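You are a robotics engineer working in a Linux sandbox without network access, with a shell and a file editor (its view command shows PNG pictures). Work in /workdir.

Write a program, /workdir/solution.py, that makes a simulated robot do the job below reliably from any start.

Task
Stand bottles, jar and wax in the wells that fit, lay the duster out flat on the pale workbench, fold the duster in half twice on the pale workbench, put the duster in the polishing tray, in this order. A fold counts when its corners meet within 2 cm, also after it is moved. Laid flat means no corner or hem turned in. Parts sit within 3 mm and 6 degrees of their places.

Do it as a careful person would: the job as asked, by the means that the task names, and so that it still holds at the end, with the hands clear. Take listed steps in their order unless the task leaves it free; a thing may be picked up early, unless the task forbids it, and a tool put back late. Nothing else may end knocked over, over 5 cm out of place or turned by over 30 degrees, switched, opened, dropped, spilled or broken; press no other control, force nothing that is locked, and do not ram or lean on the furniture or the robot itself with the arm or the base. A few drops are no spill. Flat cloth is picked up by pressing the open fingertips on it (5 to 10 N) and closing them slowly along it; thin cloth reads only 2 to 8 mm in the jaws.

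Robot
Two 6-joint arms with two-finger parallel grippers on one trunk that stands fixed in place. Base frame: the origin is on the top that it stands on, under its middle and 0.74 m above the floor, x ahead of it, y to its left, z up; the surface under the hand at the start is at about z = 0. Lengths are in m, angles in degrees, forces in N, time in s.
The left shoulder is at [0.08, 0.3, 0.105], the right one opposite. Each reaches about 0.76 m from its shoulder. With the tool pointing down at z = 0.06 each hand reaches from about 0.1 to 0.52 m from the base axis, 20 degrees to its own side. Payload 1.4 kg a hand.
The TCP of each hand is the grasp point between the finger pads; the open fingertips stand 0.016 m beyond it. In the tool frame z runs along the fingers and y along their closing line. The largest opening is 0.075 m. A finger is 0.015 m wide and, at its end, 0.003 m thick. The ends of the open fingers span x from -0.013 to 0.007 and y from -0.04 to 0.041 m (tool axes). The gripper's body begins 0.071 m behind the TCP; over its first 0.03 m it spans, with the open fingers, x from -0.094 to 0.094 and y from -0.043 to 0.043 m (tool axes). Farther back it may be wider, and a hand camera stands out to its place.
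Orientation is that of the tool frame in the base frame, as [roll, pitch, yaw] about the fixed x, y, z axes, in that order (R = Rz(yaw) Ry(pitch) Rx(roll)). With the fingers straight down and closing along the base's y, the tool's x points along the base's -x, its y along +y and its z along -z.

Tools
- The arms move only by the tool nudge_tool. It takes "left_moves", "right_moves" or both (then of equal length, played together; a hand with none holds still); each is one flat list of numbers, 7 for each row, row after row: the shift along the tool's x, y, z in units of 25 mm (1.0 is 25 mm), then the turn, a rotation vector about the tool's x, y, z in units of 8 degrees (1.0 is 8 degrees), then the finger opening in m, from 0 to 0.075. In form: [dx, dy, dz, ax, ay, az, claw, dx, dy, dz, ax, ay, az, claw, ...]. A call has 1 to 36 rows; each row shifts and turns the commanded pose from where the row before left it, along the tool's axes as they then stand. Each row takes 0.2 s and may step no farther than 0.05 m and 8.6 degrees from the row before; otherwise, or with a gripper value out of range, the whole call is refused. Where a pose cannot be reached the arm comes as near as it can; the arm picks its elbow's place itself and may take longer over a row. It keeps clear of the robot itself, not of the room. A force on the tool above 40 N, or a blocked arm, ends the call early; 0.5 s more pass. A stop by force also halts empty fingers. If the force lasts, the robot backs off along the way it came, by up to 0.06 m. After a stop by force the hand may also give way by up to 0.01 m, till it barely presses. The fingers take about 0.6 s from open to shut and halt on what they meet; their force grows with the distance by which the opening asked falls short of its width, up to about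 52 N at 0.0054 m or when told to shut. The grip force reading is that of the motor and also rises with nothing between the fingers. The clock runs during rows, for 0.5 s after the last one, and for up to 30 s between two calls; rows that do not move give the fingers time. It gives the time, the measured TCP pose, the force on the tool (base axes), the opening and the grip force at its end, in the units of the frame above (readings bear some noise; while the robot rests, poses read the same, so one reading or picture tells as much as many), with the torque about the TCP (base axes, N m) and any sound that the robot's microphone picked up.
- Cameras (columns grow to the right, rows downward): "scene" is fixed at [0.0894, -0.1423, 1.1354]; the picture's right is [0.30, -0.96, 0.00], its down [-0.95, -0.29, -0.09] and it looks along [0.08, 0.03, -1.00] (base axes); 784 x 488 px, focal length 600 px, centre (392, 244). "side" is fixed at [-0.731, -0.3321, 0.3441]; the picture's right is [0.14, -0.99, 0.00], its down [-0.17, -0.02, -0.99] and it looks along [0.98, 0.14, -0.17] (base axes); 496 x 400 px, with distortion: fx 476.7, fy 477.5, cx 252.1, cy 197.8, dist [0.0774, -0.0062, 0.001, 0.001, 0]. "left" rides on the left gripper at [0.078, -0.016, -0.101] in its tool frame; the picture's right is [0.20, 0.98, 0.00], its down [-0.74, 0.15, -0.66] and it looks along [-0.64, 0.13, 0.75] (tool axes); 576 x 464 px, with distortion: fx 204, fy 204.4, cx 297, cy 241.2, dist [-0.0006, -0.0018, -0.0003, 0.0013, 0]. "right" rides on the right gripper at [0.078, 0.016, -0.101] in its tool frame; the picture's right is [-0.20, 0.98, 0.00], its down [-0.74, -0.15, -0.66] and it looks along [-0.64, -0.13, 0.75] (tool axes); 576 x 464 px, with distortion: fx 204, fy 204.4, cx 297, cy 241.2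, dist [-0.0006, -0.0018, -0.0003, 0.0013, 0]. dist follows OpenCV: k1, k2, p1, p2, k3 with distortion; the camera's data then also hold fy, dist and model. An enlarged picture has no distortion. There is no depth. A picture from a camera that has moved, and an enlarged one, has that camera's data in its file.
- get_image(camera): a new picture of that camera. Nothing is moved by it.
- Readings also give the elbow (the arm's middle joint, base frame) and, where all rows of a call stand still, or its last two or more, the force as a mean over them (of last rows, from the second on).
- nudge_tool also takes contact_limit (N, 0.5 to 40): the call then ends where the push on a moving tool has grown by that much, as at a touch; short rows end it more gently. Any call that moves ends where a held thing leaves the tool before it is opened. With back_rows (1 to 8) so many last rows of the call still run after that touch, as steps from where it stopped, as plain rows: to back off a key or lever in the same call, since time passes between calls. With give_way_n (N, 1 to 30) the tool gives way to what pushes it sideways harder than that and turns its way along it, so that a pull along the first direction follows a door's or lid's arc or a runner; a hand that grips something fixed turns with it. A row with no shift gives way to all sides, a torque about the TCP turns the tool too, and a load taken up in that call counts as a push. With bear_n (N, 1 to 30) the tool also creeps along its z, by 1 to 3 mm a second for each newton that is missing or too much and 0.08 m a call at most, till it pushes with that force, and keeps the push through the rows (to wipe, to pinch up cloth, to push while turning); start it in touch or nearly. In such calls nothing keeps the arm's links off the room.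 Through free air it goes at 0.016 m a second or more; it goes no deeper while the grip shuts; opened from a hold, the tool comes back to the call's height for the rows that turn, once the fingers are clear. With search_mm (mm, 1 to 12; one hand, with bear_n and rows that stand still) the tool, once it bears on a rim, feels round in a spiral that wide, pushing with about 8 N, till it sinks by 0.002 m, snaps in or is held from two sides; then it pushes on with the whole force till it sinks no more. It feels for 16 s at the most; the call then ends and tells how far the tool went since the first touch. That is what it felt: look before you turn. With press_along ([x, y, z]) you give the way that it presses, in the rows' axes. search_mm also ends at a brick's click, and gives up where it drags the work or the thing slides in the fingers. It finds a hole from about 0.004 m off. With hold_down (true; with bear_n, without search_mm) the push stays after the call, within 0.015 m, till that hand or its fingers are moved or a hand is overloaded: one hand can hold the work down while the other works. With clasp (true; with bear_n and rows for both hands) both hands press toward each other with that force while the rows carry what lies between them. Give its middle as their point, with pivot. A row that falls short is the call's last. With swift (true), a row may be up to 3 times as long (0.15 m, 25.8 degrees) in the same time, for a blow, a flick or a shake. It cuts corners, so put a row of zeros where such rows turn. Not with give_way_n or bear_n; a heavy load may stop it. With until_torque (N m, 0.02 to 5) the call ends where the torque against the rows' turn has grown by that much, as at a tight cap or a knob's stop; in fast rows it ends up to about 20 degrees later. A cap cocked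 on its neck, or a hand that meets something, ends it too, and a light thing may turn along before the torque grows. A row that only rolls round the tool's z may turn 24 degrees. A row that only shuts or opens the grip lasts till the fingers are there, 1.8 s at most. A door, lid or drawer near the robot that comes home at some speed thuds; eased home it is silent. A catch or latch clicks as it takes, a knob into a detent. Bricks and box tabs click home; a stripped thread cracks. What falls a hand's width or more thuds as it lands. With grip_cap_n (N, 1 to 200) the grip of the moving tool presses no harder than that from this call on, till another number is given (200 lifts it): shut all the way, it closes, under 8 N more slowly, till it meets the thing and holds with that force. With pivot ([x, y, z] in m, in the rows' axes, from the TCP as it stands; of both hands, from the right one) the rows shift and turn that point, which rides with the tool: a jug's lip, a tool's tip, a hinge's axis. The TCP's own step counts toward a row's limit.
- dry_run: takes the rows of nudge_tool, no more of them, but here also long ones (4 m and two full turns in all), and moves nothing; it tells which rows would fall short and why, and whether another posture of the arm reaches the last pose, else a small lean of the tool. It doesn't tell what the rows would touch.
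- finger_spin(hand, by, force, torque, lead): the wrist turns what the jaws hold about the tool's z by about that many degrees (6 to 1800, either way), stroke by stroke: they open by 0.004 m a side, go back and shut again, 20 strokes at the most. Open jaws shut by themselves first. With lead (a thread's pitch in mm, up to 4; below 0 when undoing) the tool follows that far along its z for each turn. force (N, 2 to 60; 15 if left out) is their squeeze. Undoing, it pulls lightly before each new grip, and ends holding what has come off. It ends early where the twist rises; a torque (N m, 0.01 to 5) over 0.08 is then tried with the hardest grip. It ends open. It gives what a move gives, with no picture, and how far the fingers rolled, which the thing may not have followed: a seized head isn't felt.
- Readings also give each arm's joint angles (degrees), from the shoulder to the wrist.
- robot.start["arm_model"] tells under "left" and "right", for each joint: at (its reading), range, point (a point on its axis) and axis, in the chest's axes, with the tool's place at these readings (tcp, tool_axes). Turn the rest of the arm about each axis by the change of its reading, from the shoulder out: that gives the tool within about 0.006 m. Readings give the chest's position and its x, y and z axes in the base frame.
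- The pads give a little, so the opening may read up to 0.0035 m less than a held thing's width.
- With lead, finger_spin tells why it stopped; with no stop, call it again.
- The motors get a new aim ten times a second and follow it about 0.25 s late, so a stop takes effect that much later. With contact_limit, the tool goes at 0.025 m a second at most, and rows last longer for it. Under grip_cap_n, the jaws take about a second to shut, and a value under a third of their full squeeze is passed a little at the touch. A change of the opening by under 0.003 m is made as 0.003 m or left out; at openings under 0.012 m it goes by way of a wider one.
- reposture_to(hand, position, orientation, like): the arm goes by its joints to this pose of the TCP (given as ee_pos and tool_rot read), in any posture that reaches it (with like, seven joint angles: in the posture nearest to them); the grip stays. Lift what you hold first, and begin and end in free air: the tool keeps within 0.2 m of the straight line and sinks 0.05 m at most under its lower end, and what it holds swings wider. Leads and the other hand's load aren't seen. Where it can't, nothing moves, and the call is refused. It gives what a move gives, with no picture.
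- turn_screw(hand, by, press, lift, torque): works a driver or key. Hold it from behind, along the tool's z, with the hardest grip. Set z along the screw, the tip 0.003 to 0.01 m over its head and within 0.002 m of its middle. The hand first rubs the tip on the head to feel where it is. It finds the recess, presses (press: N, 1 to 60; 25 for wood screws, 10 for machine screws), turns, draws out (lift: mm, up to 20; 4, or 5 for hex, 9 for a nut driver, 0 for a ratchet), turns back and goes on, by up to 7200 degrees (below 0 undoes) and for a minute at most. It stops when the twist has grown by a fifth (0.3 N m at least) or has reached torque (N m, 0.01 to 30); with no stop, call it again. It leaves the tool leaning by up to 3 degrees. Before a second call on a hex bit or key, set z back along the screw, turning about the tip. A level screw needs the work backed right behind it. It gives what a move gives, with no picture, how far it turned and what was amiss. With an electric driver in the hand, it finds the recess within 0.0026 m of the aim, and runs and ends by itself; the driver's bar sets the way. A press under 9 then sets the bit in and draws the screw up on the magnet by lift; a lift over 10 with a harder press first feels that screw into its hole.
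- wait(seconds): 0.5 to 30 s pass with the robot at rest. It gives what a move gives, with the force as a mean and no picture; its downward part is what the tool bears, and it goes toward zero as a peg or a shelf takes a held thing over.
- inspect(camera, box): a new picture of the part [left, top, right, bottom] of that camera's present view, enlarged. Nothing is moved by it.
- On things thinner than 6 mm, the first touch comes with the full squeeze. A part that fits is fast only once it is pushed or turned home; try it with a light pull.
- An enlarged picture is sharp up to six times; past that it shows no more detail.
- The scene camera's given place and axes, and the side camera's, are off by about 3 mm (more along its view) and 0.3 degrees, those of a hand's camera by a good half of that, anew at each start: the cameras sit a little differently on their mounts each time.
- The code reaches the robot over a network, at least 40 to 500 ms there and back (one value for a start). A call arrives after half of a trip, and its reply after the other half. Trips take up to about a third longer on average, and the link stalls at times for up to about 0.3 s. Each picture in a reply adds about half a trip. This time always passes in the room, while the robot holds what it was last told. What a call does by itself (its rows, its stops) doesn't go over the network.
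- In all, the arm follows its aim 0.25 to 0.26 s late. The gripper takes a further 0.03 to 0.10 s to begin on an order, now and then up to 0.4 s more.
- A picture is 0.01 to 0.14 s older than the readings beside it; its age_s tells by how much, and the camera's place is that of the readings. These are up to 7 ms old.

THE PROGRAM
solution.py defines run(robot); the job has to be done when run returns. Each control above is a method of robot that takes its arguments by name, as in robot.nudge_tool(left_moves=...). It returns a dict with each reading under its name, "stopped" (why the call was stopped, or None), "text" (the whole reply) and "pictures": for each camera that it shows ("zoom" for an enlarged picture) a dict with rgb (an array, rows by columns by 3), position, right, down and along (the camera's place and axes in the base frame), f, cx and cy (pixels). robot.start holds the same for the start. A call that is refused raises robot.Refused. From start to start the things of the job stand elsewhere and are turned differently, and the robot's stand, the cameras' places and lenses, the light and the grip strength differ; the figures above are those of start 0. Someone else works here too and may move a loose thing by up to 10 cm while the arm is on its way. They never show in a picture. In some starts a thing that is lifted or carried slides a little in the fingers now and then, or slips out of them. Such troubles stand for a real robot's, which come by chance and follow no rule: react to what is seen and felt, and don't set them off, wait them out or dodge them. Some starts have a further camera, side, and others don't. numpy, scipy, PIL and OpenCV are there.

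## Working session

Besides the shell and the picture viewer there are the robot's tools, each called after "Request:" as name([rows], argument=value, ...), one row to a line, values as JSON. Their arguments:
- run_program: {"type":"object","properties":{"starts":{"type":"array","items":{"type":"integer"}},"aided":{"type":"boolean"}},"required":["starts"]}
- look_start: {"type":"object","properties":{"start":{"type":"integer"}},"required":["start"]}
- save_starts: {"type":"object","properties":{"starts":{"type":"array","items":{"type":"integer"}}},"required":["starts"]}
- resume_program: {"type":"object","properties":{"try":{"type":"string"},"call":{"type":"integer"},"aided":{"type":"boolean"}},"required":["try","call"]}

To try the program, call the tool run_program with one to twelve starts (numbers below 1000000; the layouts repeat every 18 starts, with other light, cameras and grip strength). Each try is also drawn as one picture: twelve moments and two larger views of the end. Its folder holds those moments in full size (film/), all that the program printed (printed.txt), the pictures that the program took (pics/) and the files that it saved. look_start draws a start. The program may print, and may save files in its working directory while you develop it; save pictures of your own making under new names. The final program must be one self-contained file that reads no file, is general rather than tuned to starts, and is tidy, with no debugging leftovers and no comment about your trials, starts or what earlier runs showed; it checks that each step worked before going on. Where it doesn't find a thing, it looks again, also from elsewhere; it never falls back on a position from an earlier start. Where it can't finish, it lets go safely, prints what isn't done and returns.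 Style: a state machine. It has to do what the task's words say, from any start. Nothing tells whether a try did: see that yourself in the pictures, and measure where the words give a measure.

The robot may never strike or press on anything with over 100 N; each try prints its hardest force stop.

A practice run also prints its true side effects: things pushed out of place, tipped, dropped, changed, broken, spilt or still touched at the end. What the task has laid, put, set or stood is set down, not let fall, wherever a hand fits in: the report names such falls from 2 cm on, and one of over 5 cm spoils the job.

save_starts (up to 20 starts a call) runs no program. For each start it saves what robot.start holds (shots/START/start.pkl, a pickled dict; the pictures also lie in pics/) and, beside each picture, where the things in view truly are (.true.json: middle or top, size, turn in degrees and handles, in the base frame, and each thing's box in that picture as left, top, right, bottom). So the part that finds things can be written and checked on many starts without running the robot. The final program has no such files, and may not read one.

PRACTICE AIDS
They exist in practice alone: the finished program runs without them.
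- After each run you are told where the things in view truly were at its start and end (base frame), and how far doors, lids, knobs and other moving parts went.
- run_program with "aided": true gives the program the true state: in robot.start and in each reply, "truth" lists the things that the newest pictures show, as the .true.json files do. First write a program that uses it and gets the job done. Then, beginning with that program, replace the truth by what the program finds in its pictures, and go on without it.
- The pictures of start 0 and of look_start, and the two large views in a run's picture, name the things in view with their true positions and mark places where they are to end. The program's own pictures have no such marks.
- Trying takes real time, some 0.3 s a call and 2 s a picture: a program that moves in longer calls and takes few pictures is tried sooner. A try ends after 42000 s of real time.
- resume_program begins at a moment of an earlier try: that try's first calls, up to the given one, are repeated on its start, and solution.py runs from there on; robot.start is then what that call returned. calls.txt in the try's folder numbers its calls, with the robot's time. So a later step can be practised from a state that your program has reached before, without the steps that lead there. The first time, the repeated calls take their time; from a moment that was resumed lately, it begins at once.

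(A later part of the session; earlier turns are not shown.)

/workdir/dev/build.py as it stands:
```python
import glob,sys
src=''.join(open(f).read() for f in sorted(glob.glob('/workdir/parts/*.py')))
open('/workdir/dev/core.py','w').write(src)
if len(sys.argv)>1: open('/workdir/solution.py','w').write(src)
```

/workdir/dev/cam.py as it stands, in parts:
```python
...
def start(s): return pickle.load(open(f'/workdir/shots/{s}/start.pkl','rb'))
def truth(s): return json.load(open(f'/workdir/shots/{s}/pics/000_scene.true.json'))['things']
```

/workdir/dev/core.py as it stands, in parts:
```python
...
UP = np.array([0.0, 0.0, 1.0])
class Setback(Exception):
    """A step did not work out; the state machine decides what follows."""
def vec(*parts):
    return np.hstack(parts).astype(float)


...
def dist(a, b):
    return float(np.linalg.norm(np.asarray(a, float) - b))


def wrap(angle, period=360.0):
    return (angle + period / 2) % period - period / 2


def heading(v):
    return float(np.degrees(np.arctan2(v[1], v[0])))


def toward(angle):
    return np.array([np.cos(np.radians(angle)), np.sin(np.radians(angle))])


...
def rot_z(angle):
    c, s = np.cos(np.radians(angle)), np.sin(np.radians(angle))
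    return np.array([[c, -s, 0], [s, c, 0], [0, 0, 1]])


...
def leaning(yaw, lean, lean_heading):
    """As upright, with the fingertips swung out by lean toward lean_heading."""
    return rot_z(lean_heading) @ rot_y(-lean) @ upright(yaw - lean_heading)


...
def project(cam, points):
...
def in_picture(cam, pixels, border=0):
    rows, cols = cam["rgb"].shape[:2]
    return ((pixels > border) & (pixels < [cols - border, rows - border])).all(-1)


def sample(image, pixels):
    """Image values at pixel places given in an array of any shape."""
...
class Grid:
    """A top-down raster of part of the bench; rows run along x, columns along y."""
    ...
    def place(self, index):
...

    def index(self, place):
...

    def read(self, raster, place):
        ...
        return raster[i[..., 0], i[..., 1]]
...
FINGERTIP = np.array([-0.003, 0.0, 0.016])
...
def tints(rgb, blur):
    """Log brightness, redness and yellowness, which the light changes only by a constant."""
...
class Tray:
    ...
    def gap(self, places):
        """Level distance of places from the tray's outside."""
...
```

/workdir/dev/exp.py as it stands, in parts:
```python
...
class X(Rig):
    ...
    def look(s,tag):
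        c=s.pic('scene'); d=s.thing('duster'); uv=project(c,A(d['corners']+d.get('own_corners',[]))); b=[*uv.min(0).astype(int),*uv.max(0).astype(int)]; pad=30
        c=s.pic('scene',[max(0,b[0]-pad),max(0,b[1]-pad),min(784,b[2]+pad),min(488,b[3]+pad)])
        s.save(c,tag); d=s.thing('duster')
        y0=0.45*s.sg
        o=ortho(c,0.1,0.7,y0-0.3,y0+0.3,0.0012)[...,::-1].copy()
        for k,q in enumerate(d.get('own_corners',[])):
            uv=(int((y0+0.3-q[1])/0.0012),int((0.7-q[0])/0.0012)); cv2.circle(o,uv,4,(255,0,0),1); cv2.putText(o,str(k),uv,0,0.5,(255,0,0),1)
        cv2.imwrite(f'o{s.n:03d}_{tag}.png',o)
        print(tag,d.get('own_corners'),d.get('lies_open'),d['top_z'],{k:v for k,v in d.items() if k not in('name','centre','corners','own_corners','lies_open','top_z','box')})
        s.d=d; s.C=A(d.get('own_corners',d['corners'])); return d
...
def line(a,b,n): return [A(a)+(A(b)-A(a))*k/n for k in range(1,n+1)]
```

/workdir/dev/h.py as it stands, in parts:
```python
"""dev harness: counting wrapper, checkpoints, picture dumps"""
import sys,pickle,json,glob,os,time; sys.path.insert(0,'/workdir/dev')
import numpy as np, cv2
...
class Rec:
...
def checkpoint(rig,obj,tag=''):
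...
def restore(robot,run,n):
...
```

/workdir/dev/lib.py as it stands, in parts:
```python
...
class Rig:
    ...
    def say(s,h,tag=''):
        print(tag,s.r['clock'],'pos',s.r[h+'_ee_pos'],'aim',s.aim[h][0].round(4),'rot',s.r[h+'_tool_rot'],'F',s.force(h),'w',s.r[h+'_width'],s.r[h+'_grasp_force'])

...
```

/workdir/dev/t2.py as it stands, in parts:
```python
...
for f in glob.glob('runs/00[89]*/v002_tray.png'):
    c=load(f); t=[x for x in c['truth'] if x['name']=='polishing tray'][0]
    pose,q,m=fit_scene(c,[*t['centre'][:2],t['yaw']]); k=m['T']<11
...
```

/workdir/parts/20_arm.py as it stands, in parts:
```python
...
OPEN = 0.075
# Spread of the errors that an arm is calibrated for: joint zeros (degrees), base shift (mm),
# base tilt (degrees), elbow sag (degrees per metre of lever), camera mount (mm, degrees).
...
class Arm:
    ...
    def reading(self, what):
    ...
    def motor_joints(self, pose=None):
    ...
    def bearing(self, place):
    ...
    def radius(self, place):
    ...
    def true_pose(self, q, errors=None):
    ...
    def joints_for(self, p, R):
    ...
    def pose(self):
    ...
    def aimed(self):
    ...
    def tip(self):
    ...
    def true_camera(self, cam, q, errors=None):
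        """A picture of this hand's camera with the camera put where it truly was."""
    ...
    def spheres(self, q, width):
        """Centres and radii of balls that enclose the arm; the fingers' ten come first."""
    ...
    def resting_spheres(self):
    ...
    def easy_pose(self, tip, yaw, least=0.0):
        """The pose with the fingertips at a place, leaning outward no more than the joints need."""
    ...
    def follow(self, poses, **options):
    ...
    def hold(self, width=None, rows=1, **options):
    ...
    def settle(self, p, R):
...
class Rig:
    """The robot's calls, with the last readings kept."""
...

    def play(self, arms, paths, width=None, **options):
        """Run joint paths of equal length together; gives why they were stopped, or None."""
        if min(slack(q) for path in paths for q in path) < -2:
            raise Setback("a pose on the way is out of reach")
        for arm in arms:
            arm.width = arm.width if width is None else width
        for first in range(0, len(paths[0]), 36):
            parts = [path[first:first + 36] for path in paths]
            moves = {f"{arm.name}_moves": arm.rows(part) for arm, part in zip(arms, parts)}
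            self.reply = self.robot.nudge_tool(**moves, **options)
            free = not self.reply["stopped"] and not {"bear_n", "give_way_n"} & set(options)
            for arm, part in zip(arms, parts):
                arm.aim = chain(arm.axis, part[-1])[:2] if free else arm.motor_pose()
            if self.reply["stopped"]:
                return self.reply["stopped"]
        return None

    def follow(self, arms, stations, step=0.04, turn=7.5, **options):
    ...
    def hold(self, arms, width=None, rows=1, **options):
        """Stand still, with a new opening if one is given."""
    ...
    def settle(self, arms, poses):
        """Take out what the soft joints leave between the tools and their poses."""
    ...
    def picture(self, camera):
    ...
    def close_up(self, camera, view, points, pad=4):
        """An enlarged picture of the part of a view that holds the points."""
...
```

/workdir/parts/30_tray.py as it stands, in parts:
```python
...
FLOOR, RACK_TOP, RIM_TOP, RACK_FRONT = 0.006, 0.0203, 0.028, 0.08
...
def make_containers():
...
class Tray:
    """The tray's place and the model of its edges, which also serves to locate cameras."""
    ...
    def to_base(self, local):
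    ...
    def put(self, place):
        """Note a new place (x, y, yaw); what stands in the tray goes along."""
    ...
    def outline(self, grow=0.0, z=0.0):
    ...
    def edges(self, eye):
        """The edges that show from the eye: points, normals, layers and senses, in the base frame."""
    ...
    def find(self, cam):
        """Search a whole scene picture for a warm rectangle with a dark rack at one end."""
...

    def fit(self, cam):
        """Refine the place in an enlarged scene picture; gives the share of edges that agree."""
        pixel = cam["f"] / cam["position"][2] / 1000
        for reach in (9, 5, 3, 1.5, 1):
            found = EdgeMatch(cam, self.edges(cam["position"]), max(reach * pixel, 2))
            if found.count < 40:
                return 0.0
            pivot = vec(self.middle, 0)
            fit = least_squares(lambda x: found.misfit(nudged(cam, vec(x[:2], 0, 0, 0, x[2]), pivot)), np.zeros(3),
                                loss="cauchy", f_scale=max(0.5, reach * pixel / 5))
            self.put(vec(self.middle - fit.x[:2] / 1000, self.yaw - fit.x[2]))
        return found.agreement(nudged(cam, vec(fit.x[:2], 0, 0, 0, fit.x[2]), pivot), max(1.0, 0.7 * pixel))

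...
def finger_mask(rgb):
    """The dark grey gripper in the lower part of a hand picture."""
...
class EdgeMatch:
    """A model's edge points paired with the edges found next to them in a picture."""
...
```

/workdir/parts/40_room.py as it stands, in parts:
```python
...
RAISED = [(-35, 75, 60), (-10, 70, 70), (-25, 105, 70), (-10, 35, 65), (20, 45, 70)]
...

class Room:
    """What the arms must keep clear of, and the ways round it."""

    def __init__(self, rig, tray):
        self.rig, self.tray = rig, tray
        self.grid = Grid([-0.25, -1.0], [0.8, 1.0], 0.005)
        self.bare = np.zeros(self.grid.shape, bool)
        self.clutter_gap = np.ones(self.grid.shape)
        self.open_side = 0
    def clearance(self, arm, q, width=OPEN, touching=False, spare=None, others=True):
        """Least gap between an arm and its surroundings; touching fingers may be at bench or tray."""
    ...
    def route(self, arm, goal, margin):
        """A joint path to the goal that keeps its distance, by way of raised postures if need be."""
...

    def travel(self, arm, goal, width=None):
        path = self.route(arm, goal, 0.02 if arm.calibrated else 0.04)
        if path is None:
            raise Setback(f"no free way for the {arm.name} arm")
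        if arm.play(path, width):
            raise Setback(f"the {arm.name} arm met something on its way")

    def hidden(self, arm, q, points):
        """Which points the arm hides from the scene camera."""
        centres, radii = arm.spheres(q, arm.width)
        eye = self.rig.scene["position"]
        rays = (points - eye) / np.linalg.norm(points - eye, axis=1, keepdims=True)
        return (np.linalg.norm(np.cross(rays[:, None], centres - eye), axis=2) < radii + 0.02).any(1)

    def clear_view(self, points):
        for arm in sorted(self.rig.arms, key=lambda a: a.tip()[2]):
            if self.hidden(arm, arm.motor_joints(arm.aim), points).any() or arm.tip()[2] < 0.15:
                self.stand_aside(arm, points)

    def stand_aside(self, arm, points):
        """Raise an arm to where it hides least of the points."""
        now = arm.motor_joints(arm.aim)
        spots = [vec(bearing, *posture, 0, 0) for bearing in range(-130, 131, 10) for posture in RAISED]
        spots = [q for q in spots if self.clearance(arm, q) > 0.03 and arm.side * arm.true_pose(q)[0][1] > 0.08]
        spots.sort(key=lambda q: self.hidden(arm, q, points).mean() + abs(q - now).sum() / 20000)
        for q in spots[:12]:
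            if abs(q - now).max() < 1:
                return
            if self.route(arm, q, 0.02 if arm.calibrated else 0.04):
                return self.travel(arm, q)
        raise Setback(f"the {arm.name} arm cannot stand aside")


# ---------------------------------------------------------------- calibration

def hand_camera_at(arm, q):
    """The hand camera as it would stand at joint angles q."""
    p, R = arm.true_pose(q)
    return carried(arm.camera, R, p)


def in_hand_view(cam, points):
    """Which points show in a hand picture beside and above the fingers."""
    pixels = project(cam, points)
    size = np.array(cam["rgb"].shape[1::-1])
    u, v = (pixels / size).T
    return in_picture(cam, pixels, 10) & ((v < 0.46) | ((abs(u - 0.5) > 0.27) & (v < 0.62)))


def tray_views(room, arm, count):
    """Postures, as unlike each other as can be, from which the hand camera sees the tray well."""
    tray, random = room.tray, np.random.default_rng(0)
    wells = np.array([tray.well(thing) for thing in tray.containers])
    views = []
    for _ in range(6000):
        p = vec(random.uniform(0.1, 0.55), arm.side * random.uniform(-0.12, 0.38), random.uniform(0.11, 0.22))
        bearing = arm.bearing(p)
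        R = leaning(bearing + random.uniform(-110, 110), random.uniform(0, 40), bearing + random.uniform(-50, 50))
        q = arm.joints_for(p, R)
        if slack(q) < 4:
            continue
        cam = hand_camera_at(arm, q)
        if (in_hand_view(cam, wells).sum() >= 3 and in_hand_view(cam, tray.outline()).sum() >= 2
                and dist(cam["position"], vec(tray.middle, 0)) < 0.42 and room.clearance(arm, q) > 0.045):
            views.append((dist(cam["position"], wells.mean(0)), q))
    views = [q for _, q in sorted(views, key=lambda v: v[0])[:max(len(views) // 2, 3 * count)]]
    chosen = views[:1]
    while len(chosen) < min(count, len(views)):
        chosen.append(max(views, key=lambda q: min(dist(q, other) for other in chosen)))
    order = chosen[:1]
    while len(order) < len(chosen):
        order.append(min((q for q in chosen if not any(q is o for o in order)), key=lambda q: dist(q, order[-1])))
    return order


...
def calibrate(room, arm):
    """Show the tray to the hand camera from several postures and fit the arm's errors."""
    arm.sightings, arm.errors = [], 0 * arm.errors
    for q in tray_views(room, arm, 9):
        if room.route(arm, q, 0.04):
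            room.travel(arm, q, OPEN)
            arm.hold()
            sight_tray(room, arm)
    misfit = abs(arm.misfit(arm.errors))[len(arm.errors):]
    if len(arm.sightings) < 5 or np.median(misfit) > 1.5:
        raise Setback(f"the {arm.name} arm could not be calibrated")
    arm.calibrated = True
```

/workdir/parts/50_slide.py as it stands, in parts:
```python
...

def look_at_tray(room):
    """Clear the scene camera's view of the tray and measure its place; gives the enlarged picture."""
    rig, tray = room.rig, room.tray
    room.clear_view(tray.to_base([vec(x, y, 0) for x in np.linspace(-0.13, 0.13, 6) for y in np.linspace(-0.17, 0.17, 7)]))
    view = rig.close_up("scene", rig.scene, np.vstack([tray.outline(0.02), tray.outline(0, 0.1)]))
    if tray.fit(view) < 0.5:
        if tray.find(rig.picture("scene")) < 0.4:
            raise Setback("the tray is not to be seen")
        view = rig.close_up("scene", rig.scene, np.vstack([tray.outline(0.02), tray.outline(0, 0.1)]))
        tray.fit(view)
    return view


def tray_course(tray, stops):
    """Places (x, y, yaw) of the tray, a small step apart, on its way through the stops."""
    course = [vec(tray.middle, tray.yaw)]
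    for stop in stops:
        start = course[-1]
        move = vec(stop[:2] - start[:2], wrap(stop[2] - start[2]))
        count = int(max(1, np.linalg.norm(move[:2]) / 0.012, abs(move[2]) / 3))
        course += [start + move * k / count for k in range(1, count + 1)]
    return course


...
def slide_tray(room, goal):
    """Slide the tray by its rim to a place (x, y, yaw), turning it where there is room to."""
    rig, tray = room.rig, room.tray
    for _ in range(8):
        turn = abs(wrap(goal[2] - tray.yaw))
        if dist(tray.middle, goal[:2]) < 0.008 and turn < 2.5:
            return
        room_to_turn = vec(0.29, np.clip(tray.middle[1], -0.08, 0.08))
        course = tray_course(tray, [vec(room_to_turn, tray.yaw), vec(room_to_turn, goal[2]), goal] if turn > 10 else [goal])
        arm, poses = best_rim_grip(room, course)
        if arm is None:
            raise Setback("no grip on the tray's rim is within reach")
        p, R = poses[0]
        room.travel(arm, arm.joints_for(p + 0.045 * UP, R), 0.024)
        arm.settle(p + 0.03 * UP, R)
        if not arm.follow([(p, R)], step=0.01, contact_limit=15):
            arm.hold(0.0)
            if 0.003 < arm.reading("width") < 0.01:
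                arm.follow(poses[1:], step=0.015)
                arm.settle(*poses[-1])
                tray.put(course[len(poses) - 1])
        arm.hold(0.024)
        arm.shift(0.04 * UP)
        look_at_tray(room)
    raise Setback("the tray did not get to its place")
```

```bash
cd /workdir; python3 - <<'E'
p='parts/20_arm.py'; s=open(p).read()
s=s.replace('''            free = not self.reply["stopped"] and not {"bear_n", "give_way_n"} & set(options)
''','''            stopped = self.reply["stopped"] or ("out of reach" if "out of reach" in self.reply["text"] else None)
            free = not stopped and not {"bear_n", "give_way_n"} & set(options)
''').replace('''            if self.reply["stopped"]:
                return self.reply["stopped"]
''','''            if stopped:
                return stopped
''')
open(p,'w').write(s)

p='parts/30_tray.py'; s=open(p).read()
s=s.replace('''    def fit(self, cam):
        """Refine the place in an enlarged scene picture; gives the share of edges that agree."""
        pixel = cam["f"] / cam["position"][2] / 1000
        for reach in (9, 5, 3, 1.5, 1):
            found = EdgeMatch(cam, self.edges(cam["position"]), max(reach * pixel, 2))''','''    def fit(self, cam, blocked=None, doubt=9):
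        """Refine a place that is off by up to doubt mm; gives the share of edges that agree."""
        pixel = cam["f"] / dist(cam["position"], vec(self.middle, 0)) / 1000
        for reach in (doubt, 9, 5, 3, 1.5, 1):
            found = EdgeMatch(cam, self.edges(cam["position"]), max(reach * pixel, 2), blocked)''')
open(p,'w').write(s)

p='parts/40_room.py'; s=open(p).read()
a=s.index("    def travel(self"); b=s.index("# ---------------------------------------------------------------- calibration")
s=s[:a]+'''    def travel(self, arm, goal, width=None):
        self.make_way(arm, [goal])
        path = self.route(arm, goal, 0.02 if arm.calibrated else 0.04)
        if path is None:
            raise Setback(f"no free way for the {arm.name} arm")
        if arm.play(path, width):
            raise Setback(f"the {arm.name} arm met something on its way")

    def make_way(self, arm, path):
        """Send the other arm off if it stands near a path of this one."""
        other = self.rig.other(arm)
        taken = [np.concatenate(part) for part in zip(*(arm.spheres(q, OPEN) for q in path))]
        if ball_gap(taken, other.resting_spheres()) < 0.05:
            self.stand_aside(other, lambda q: max(0.08 - ball_gap(taken, other.spheres(q, OPEN)), 0))

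    def hidden(self, arm, q, points):
        """Which points the arm hides from the scene camera."""
        centres, radii = arm.spheres(q, arm.width)
        eye = self.rig.scene["position"]
        rays = (points - eye) / np.linalg.norm(points - eye, axis=1, keepdims=True)
        return (np.linalg.norm(np.cross(rays[:, None], centres - eye), axis=2) < radii + 0.02).any(1)

    def clear_view(self, points, arms=None):
        for arm in sorted(arms or self.rig.arms, key=lambda a: a.tip()[2]):
            if self.hidden(arm, arm.motor_joints(arm.aim), points).any() or arm.tip()[2] < 0.15:
                self.stand_aside(arm, lambda q: self.hidden(arm, q, points).mean())

    def stand_aside(self, arm, cost):
        """Raise an arm to the posture of least cost that it can get to."""
        now = arm.motor_joints(arm.aim)
        spots = [vec(arm.side * bearing, *posture, 0, 0) for bearing in range(-50, 111, 10) for posture in RAISED]
        spots = [q for q in spots if self.clearance(arm, q) > 0.03 and arm.side * arm.true_pose(q)[0][1] > 0.12]
        for q in sorted(spots, key=lambda q: cost(q) + abs(q - now).sum() / 20000)[:15]:
            path = self.route(arm, q, 0.02 if arm.calibrated else 0.04)
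            if abs(q - now).max() < 1 or (path and not arm.play(path)):
                return
        raise Setback(f"the {arm.name} arm cannot stand aside")

    def arm_mask(self, cam):
        """Where the arms show in a picture of the scene camera."""
        mask = np.zeros(cam["rgb"].shape[:2], np.uint8)
        for arm in self.rig.arms:
            centres, radii = arm.resting_spheres()
            sizes = cam["f"] * (radii + 0.012) / ((centres - cam["position"]) @ cam["along"])
            for pixel, size in zip(project(cam, centres), sizes):
                cv2.circle(mask, tuple(int(v) for v in pixel), int(size), 1, -1)
        return mask


'''+s[b:]
s=s.replace('''class Room:''','''def ball_gap(ours, theirs):
    return float((np.linalg.norm(ours[0][:, None] - theirs[0], axis=2) - ours[1][:, None] - theirs[1]).min())


class Room:''')
open(p,'w').write(s)

p='parts/20_arm.py'; s=open(p).read()
s=s.replace('''    def play(self, arms, paths''','''    def other(self, arm):
        return self.arms[arm is self.arms[0]]

    def play(self, arms, paths''')
open(p,'w').write(s)

p='parts/50_slide.py'; s=open(p).read()
a=s.index("def look_at_tray"); b=s.index("def tray_course")
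s=s[:a]+'''def tray_from_above(room):
    """Measure the tray's place with the scene camera; gives the enlarged picture, or None."""
    rig, tray = room.rig, room.tray
    for again in (False, True):
        if again:
            believed = vec(tray.middle, tray.yaw)
            if tray.find(rig.picture("scene")) < 0.45:
                tray.put(believed)
                break
        points = tray.to_base([vec(x, y, 0) for x in np.linspace(-0.13, 0.13, 6) for y in np.linspace(-0.17, 0.17, 7)])
        room.clear_view(points)
        view = rig.close_up("scene", rig.scene, np.vstack([tray.outline(0.02), tray.outline(0, 0.1)]))
        blocked, believed = room.arm_mask(view), vec(tray.middle, tray.yaw)
        pixels = project(view, points)
        shown = in_picture(view, pixels) & (sample(blocked, pixels) == 0)
        if shown.mean() > 0.55 and tray.fit(view, blocked, 20) > 0.5:
            return view
        tray.put(believed)
    return None


def find_tray(room):
    """Measure the tray's place, from above or else with a hand camera; gives the picture."""
    view, tray = tray_from_above(room), room.tray
    if view is not None:
        return view
    for arm in sorted((a for a in room.rig.arms if a.calibrated), key=lambda a: -a.radius(tray.middle)):
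        for q in tray_views(room, arm, 3):
            room.travel(arm, q, OPEN)
            view, believed = hand_picture(room.rig, arm), vec(tray.middle, tray.yaw)
            if tray.fit(view, finger_mask(view["rgb"]), 20) > 0.45:
                return view
            tray.put(believed)
    raise Setback("the tray is not to be seen")


'''+s[b:]
s=s.replace("        look_at_tray(room)\n","        find_tray(room)\n")
s=s.replace("        room.travel(arm, arm.joints_for(p + 0.045 * UP, R), 0.024)","        room.make_way(arm, [arm.joints_for(*pose) for pose in poses[::4]])\n        room.travel(arm, arm.joints_for(p + 0.045 * UP, R), 0.024)")
s=s.replace("dist(tray.middle, goal[:2]) < 0.008 and turn < 2.5","dist(tray.middle, goal[:2]) < 0.012 and turn < 3")
open(p,'w').write(s)
p='parts/40_room.py'; s=open(p).read()
s=s.replace('''def in_hand_view''','''def hand_picture(rig, arm):
    arm.hold()
    return arm.true_camera(rig.picture(arm.name), arm.motor_joints())


def in_hand_view''')
s=s.replace("room.clearance(arm, q) > 0.045","room.clearance(arm, q, others=False) > 0.045").replace('''        if room.route(arm, q, 0.04):
            room.travel(arm, q, OPEN)''','''        room.make_way(arm, [q])
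        if room.route(arm, q, 0.04):
            room.travel(arm, q, OPEN)''')
open(p,'w').write(s)
E
python3 dev/build.py
cat > solution.py <<'E'
import sys; sys.path.insert(0,'/workdir/dev')
from h import *; from core import *
def run(robot):
    rec=Rec(robot); rig=Rig(rec); tray=Tray(make_containers()); room=Room(rig,tray)
    tray.find(rig.scene)
    tt=[t for t in robot.start['truth'] if t['name']=='polishing tray' and 'centre' in t][0]
    for th in tray.containers:
        th.foot=tray.to_base((np.array(rec.truth[th.name]['centre'])-tt['centre'])@rot_z(tt['yaw'])*[1,1,0]+[0,0,FLOOR])
    find_tray(room)
    room.open_side=1 if rec.truth['duster']['centre'][1]>0 else -1
    for a in rig.arms:
        calibrate(room,a); print(len(a.sightings),end=' '); room.stand_aside(a,lambda q:abs(q[0])/100)
    checkpoint(rig,room,'calibrated')
    t=time.process_time()
    slide_tray(room,vec(0.28,-0.295*room.open_side,tray.yaw+wrap(90-tray.yaw,180))); print(tray.middle,tray.yaw,time.process_time()-t)
    checkpoint(rig,room,'parked')
E
```

```text
(no output)
```

Request:
run_program(starts=[0,4,1], aided=true)

```text
start 0: the program ran to its end; ended at 158 s after 90 calls; force stops 0; side effects: none; picture: runs/026_start0/film.png
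truly, at the start (base frame, m): polishing tray middle [0.227, -0.056, 0.014], turned 86.0 degrees; shellac bottle middle [0.216, 0.0, 0.054], turned 86.0 degrees; oil bottle middle [0.318, -0.113, 0.046], turned 86.0 degrees; pumice jar middle [0.315, -0.017, 0.034], turned 86.0 degrees; wax stick middle [0.219, -0.101, 0.044], turned 86.0 degrees; duster middle [0.281, -0.543, 0.02], its own corners [[0.243, -0.427, 0.001], [0.34, -0.489, 0.001], [0.264, -0.643, 0.001], [0.31, -0.592, 0.065]], 23% lying open; pale workbench top [0.34, -0.345, 0.0], turned 90.0 degrees; polishing tray top [0.263, -0.059, 0.006], turned 86.0 degrees; bass port middle [0.415, -0.25, -0.301], turned -90.0 degrees; tweeter middle [0.415, -0.325, -0.311], turned -90.0 degrees; woofer middle [0.415, -0.41, -0.303], turned -90.0 degrees
truly, at the end (base frame, m): polishing tray middle [0.283, 0.289, 0.014], turned 90.0 degrees; shellac bottle middle [0.266, 0.36, 0.054], turned 98.0 degrees; oil bottle middle [0.377, 0.237, 0.046], turned 90.0 degrees; pumice jar middle [0.367, 0.336, 0.034], turned 90.0 degrees; wax stick middle [0.312, 0.32, 0.022], turned 170.0 degrees; duster middle [0.281, -0.543, 0.02], its own corners [[0.243, -0.427, 0.001], [0.34, -0.489, 0.001], [0.264, -0.643, 0.001], [0.31, -0.592, 0.065]], 23% lying open; pale workbench top [0.34, -0.345, 0.0], turned 90.0 degrees; polishing tray top [0.319, 0.289, 0.006], turned 90.0 degrees
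9 9 CK 59 calibrated t=96
   !67 stopped in row 29 (left hand): the held thing left the tool; the commanded pose is now the measured one
[0.282 0.29 ] 90.63564925969318 3.8873325760000004
CK 90 parked t=157

start 4: the program ran to its end; ended at 131 s after 86 calls; force stops 0; side effects: none; picture: runs/026_start4/film.png
truly, at the start (base frame, m): polishing tray middle [0.382, 0.024, 0.014], turned -172.0 degrees; shellac bottle middle [0.33, 0.001, 0.054], turned -172.0 degrees; oil bottle middle [0.417, 0.125, 0.046], turned -172.0 degrees; pumice jar middle [0.325, 0.101, 0.034], turned -172.0 degrees; wax stick middle [0.427, 0.025, 0.044], turned -172.0 degrees; duster middle [0.226, 0.581, 0.02], its own corners [[0.245, 0.476, 0.001], [0.156, 0.554, 0.001], [0.193, 0.681, 0.023], [0.217, 0.659, 0.017]], 20% lying open; pale workbench top [0.16, 0.345, 0.0], turned -90.0 degrees; polishing tray top [0.376, 0.059, 0.006], turned -172.0 degrees
truly, at the end (base frame, m): polishing tray middle [0.286, -0.3, 0.014], turned -89.0 degrees; shellac bottle middle [0.302, -0.355, 0.054], turned -89.0 degrees; oil bottle middle [0.19, -0.252, 0.046], turned -89.0 degrees; pumice jar middle [0.202, -0.347, 0.034], turned -89.0 degrees; wax stick middle [0.29, -0.255, 0.044], turned -89.0 degrees; duster middle [0.226, 0.581, 0.02], its own corners [[0.245, 0.476, 0.001], [0.156, 0.554, 0.001], [0.193, 0.681, 0.023], [0.217, 0.659, 0.017]], 20% lying open; pale workbench top [0.16, 0.345, 0.0], turned -90.0 degrees; polishing tray top [0.25, -0.301, 0.006], turned -89.0 degrees
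9 9 CK 59 calibrated t=83
[ 0.283 -0.291] 271.26347772065833 1.1987643650000006
CK 86 parked t=130

start 1: the program ran to its end; ended at 137 s after 88 calls; force stops 0; side effects: none; picture: runs/026_start1/film.png
truly, at the start (base frame, m): polishing tray middle [0.242, -0.007, 0.014], turned -164.0 degrees; shellac bottle middle [0.193, -0.037, 0.054], turned -164.0 degrees; oil bottle middle [0.263, 0.098, 0.046], turned -164.0 degrees; pumice jar middle [0.175, 0.061, 0.034], turned -164.0 degrees; wax stick middle [0.286, 0.0, 0.044], turned -164.0 degrees; duster middle [0.223, 0.576, 0.02], its own corners [[0.174, 0.469, 0.001], [0.145, 0.593, 0.001], [0.358, 0.639, 0.002], [0.277, 0.607, 0.062]], 25% lying open; pale workbench top [0.06, 0.345, 0.0], turned -90.0 degrees; polishing tray top [0.232, 0.027, 0.006], turned -164.0 degrees
truly, at the end (base frame, m): polishing tray middle [0.278, -0.294, 0.014], turned -88.0 degrees; shellac bottle middle [0.294, -0.348, 0.054], turned -88.0 degrees; oil bottle middle [0.182, -0.246, 0.046], turned -89.0 degrees; pumice jar middle [0.194, -0.341, 0.034], turned -88.0 degrees; wax stick middle [0.282, -0.249, 0.044], turned -88.0 degrees; duster middle [0.223, 0.576, 0.02], its own corners [[0.174, 0.469, 0.001], [0.145, 0.593, 0.001], [0.358, 0.639, 0.002], [0.277, 0.607, 0.062]], 25% lying open; pale workbench top [0.06, 0.345, 0.0], turned -90.0 degrees; polishing tray top [0.242, -0.295, 0.006], turned -88.0 degrees
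9 9 CK 59 calibrated t=87
[ 0.284 -0.29 ] 271.36544074790805 1.313419284
CK 88 parked t=137
```

```bash
cd /workdir
python3 - <<'E'
p='parts/50_slide.py'; s=open(p).read()
s=s.replace('''                arm.follow(poses[1:], step=0.015)
                arm.settle(*poses[-1])
                tray.put(course[len(poses) - 1])
''','''                if not arm.follow(poses[1:], step=0.015):
                    arm.settle(*poses[-1])
                tray.put(course[np.argmin([dist(pose[0], arm.pose()[0]) for pose in poses])])
''')
open(p,'w').write(s)
E
cat > parts/60_cloth.py <<'E'
# ------------------------------------------------------------ seeing the duster

SIDE = 0.34


def yellowness(rgb):
    return tints(rgb, 0.7)[2]


class Outline:
    """The duster as one picture shows it, laid out on the bench."""

    def __init__(self, room, cam, blocked, low, high):
        self.grid = Grid(low, high, 0.0015)
        self.rgb, seen = self.grid.picture(cam, 0.003)
        places = self.grid.places()
        self.seen = seen & (sample(blocked, project(cam, np.dstack([places, 0 * seen]))) == 0)
        yellow = yellowness(self.rgb)
        wood = np.percentile(yellow[self.seen & (room.tray.gap(places) > 0.01) & room.grid.read(room.bare, places)], 25)
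        mask = ndimage.binary_opening((yellow > wood + 0.2) & seen & (room.tray.gap(places) > 0.01), iterations=2)
        labels, count = ndimage.label(mask)
        self.mask = ndimage.binary_fill_holes(labels == 1 + np.argmax(np.bincount(labels.ravel(), minlength=2)[1:]))
        self.area = self.mask.sum() * self.grid.cell ** 2
        contour = max(cv2.findContours(self.mask.astype(np.uint8), cv2.RETR_EXTERNAL, cv2.CHAIN_APPROX_NONE)[0], key=len)
        self.rim = self.grid.place(contour[:, 0, ::-1])
        self.middle = places[self.mask].mean(0)
        self.depth = ndimage.distance_transform_edt(self.mask) * self.grid.cell

E
cat > parts/70_hands.py <<'E'
# ---------------------------------------------------------- handling the duster

def pinch_pose(room, arm, spot, yaw, width, hover=0.05):
    """The most upright pose with both fingertips on a spot; it leans only about the closing line."""
    for lean in sorted(range(-45, 46, 3), key=abs):
        R = leaning(yaw, abs(lean), yaw + (180 if lean < 0 else 0))
        p = vec(spot, 0) - R @ FINGERTIP
        joints = [arm.joints_for(p + z * UP, R) for z in (0.0, hover)]
        if min(map(slack, joints)) > 3 and room.clearance(arm, joints[0], width, touching=True, others=False) > 0.004:
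            return p, R
    return None


def pinch(room, arm, pose, width, hover=0.05):
    """Press the open fingertips on the cloth and close them; tells whether they hold some."""
    p, R = pose
    room.travel(arm, arm.joints_for(p + hover * UP, R), width)
    arm.follow([(p + 0.025 * UP, R)], step=0.02)
    arm.settle(p + 0.025 * UP, R)
    arm.follow([(p + 0.008 * UP, R)], step=0.008)
    press = dict(bear_n=7, press_along=(R.T @ -UP).tolist())
    arm.hold(rows=5, **press)
    arm.hold(0.0, rows=6, **press)
    return arm.reading("width") > 0.001


def carry(rig, arms, stations, step=0.03, **options):
    """Take the fingertips through stations that give (x, y, z, yaw) for each hand."""
    last, poses = np.array([vec(arm.tip(), arm.yaw) for arm in arms]), []
    for station in np.array(stations, float):
        count = int(1 + max(np.linalg.norm((station - last)[:, :3], axis=1).max() / 0.05, abs(station - last)[:, 3].max() / 15))
        for k in range(1, count + 1):
            poses.append([arm.easy_pose(at[:3], at[3]) for arm, at in zip(arms, last + (station - last) * k / count)])
        last = station
    for arm, at in zip(arms, last):
        arm.yaw = at[3]
    return rig.follow(arms, poses, step=step, turn=6, **options)


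def shake(rig, arms, times=5):
    """Jerk the hanging cloth up and down so that its tangles drop out."""
    poses = [arm.aimed() for arm in arms]
    paths = [[arm.joints_for(p - drop * UP, R) for drop in (0.06, 0.0) * times] for arm, (p, R) in zip(arms, poses)]
    return rig.play(arms, paths, swift=True) or rig.hold(arms, rows=4)

E
python3 dev/build.py
cat > dev/ex.py <<'E'
from h import *; from core import *
CK={9:('024_start9',72),4:('026_start4',86),1:('026_start1',88),16:('024_start16',74),15:('024_start15',153),0:('026_start0',90)}
class X:
    def __init__(s,robot,run,n):
        s.rig,s.room=restore(robot,run,n); s.rec=s.rig.robot; s.near=s.rig.arms[0 if s.room.open_side>0 else 1]; s.far=s.rig.other(s.near); s.sg=s.near.side
        s.area=np.array([[x,y*s.sg,0] for x in np.linspace(.12,.55,7) for y in np.linspace(-.15,.35,8)]); s.room.bare[:]=True
    def ck(s,tag=''): checkpoint(s.rig,s.room,tag)
    @property
    def C(s): return np.array(s.rec.truth['duster']['own_corners'])
    def say(s,a,tag): print(f'  {tag}: tip',a.tip(),'w',a.reading('width'),'g',a.reading('grasp_force'))
    def look(s,tag,arms=None):
        if arms!=[]: s.room.clear_view(s.area,arms)
        c=s.rig.close_up('scene',s.rig.scene,np.array([[x,y*s.sg,0] for x in(.07,.56) for y in(-.17,.4)]))
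        d=s.rec.truth['duster']; g=Grid([0.03,0.11*s.sg-0.32],[0.6,0.11*s.sg+0.32],0.00125)
        o=g.picture(c)[0][::-1,::-1,::-1].copy()
        for k,q in enumerate(d.get('own_corners',[])):
            i=g.index(q); uv=(int(g.shape[1]-1-i[1]),int(g.shape[0]-1-i[0])); cv2.circle(o,uv,4,(255,0,0),1); cv2.putText(o,str(k),uv,0,0.5,(255,0,0),1)
        cv2.imwrite(f'o{s.rec.n:04d}_{tag}.png',o)
        print(tag,d.get('own_corners'),d.get('lies_open'),d['top_z'],{k:v for k,v in d.items() if k not in('name','centre','corners','own_corners','lies_open','top_z','box')} or '')
        s.o=Outline(s.room,c,s.room.arm_mask(c),[0.03,0.11*s.sg-0.32],[0.6,0.11*s.sg+0.32]); return s.o
    def pinch(s,a,spot,yaws,w=0.035,hover=0.05):
        for yaw in yaws:
            b=a.bearing(spot); yaw=b+wrap(yaw-b); pose=pinch_pose(s.room,a,spot[:2],yaw,w,hover)
            if pose: break
        else: raise Setback('no pinch pose')
        a.yaw=yaw; ok=pinch(s.room,a,pose,w,hover); s.say(a,'shut'); return ok
    def carry(s,arms,st,**k): return carry(s.rig,arms,st,**k)
    def drop(s,arms,w=0.03,up=0.06):
        s.rig.hold(arms,w,2); s.rig.follow(arms,[[(a.aimed()[0]+0.03*UP,a.aimed()[1]) for a in arms]]); s.carry(arms,[[vec(a.tip()+up*UP,a.yaw) for a in arms]])
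E
cat > solution.py <<'E'
import sys; sys.path.insert(0,'/workdir/dev')
from ex import *
def run(robot):
    x=X(robot,*CK[9]); a=x.near; rig=x.rig; sg=x.sg
    c=np.array(x.rec.truth['duster']['centre']); b=a.bearing(c)
    x.pinch(a,c[:2]-0.03*toward(b),[b],0.06,0.09); t=a.tip()
    def hanglay(tag,yaw0):
        t=a.tip()
        x.carry([a],[[vec(t[:2],0.1,a.yaw)],[vec(0.33,t[1],0.3,(a.yaw+yaw0)/2)],[vec(0.35,(t[1]-0.08*sg)/2,0.56,yaw0)],[vec(0.33,-0.08*sg,0.56,yaw0)]])
        shake(rig,[a]); rig.picture('side')
        x.carry([a],[[vec(0.33,-0.09*sg,0.48,yaw0)],[vec(0.31,0.2*sg,0.15,yaw0)],[vec(0.3,0.37*sg,0.03,yaw0)]])
        o=x.look(tag,[]); return o
    o=hanglay('first',-55*sg); x.ck()
    for k in range(3):
        t=a.tip(); x.drop([a]); o=x.look('free')
        c=o.rim[np.argmax(np.linalg.norm(o.rim-t[:2],axis=1))]
        near=o.grid.places()[o.mask&(np.linalg.norm(o.grid.places()-c,axis=2)<0.04)]; d=heading(near.mean(0)-c)
        x.pinch(a,c+0.03*toward(d),[d+180,d])
        o=hanglay('corner',-55*sg); x.ck()
E
```

```text
(no output)
```

Request:
resume_program(try="024_start9", call=72, aided=true)

```text
start 9: the program ran to its end; ended at 270 s after 69 calls; force stops 0; side effects: pk cloth is still touched; picture: runs/027_start9/film.png
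truly, at the start (base frame, m): polishing tray middle [0.243, -0.012, 0.014], turned 29.0 degrees; shellac bottle middle [0.284, 0.028, 0.054], turned 29.0 degrees; oil bottle middle [0.244, -0.119, 0.046], turned 29.0 degrees; pumice jar middle [0.323, -0.065, 0.034], turned 29.0 degrees; wax stick middle [0.201, -0.029, 0.044], turned 29.0 degrees; duster middle [0.294, 0.571, 0.017], its own corners [[0.241, 0.458, 0.001], [0.215, 0.587, 0.001], [0.411, 0.645, 0.001], [0.406, 0.59, 0.001]], 27% lying open; pale workbench top [0.16, 0.345, 0.0], turned -90.0 degrees; polishing tray top [0.26, -0.043, 0.006], turned 29.0 degrees
truly, at the end (base frame, m): polishing tray middle [0.274, -0.292, 0.014], turned 89.0 degrees; shellac bottle middle [0.259, -0.237, 0.054], turned 89.0 degrees; oil bottle middle [0.368, -0.343, 0.046], turned 89.0 degrees; pumice jar middle [0.359, -0.248, 0.034], turned 89.0 degrees; wax stick middle [0.268, -0.337, 0.044], turned 89.0 degrees; duster middle [0.273, 0.19, 0.009], its own corners [[0.281, -0.014, 0.004], [0.339, 0.093, 0.023], [0.311, 0.343, 0.04], [0.218, 0.105, 0.018]], 33% lying open; pale workbench top [0.16, 0.345, 0.0], turned -90.0 degrees; polishing tray top [0.31, -0.292, 0.006], turned 89.0 degrees; yellow plug middle [0.385, 0.753, 0.007], turned 90.0 degrees
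  shut: tip [0.268 0.55  0.002] w 0.0026 g 8.4
first [[0.268, 0.215, 0.001], [0.315, 0.218, 0.001], [0.321, 0.162, 0.003], [0.282, 0.191, 0.001]] 0.22 0.076 
CK 85  t=148
free [[0.268, 0.215, 0.001], [0.315, 0.218, 0.001], [0.321, 0.162, 0.003], [0.283, 0.192, 0.001]] 0.23 0.076 
  shut: tip [0.322 0.198 0.   ] w 0.0019 g 51.1
corner [[0.329, 0.016, 0.001], [0.258, 0.122, 0.036], [0.318, 0.343, 0.04], [0.214, 0.11, 0.004]] 0.38 0.048 
CK 104  t=186
free [[0.329, 0.016, 0.001], [0.26, 0.121, 0.034], [0.304, 0.338, 0.014], [0.215, 0.11, 0.003]] 0.39 0.047 
  shut: tip [0.334 0.051 0.   ] w 0.0022 g 17.4
corner [[0.317, 0.342, 0.037], [0.348, 0.104, 0.005], [0.344, -0.015, 0.009], [0.325, 0.096, 0.01]] 0.35 0.037 
CK 122  t=227
free [[0.303, 0.447, 0.006], [0.348, 0.103, 0.005], [0.344, -0.015, 0.009], [0.325, 0.096, 0.01]] 0.37 0.023 
  shut: tip [0.342 0.02  0.001] w 0.0022 g 13.1
corner [[0.281, -0.014, 0.004], [0.339, 0.093, 0.023], [0.311, 0.343, 0.04], [0.218, 0.105, 0.018]] 0.33 0.04 
CK 141  t=270
```

```bash
cd /workdir; ls; ls runs | tail -20; wc -l parts/*.py dev/*.py
```

```text
dev
parts
pics
runs
shots
solution.py
start0
view
015_start9
016_start9
017_start9
018_start9
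019_start9
020_start9
021_start9
022_start9
023_start9
024_start0
024_start1
024_start15
024_start16
024_start4
024_start9
025_start4
026_start0
026_start1
026_start4
027_start9
   150 parts/10_base.py
   264 parts/20_arm.py
   261 parts/30_tray.py
   189 parts/40_room.py
   107 parts/50_slide.py
    28 parts/60_cloth.py
    45 parts/70_hands.py
    16 dev/arm1.py
    48 dev/arm2.py
    27 dev/ba.py
     4 dev/build.py
    20 dev/cal1.py
    17 dev/cam.py
  1044 dev/core.py
    29 dev/ex.py
    49 dev/exp.py
    34 dev/h.py
    57 dev/kin.py
    83 dev/lib.py
    12 dev/mont.py
     9 dev/mv.py
    12 dev/t1.py
     8 dev/t2.py
    11 dev/t3.py
     6 dev/t4.py
    25 dev/t5.py
    10 dev/t6.py
   104 dev/tray.py
  2669 total
```

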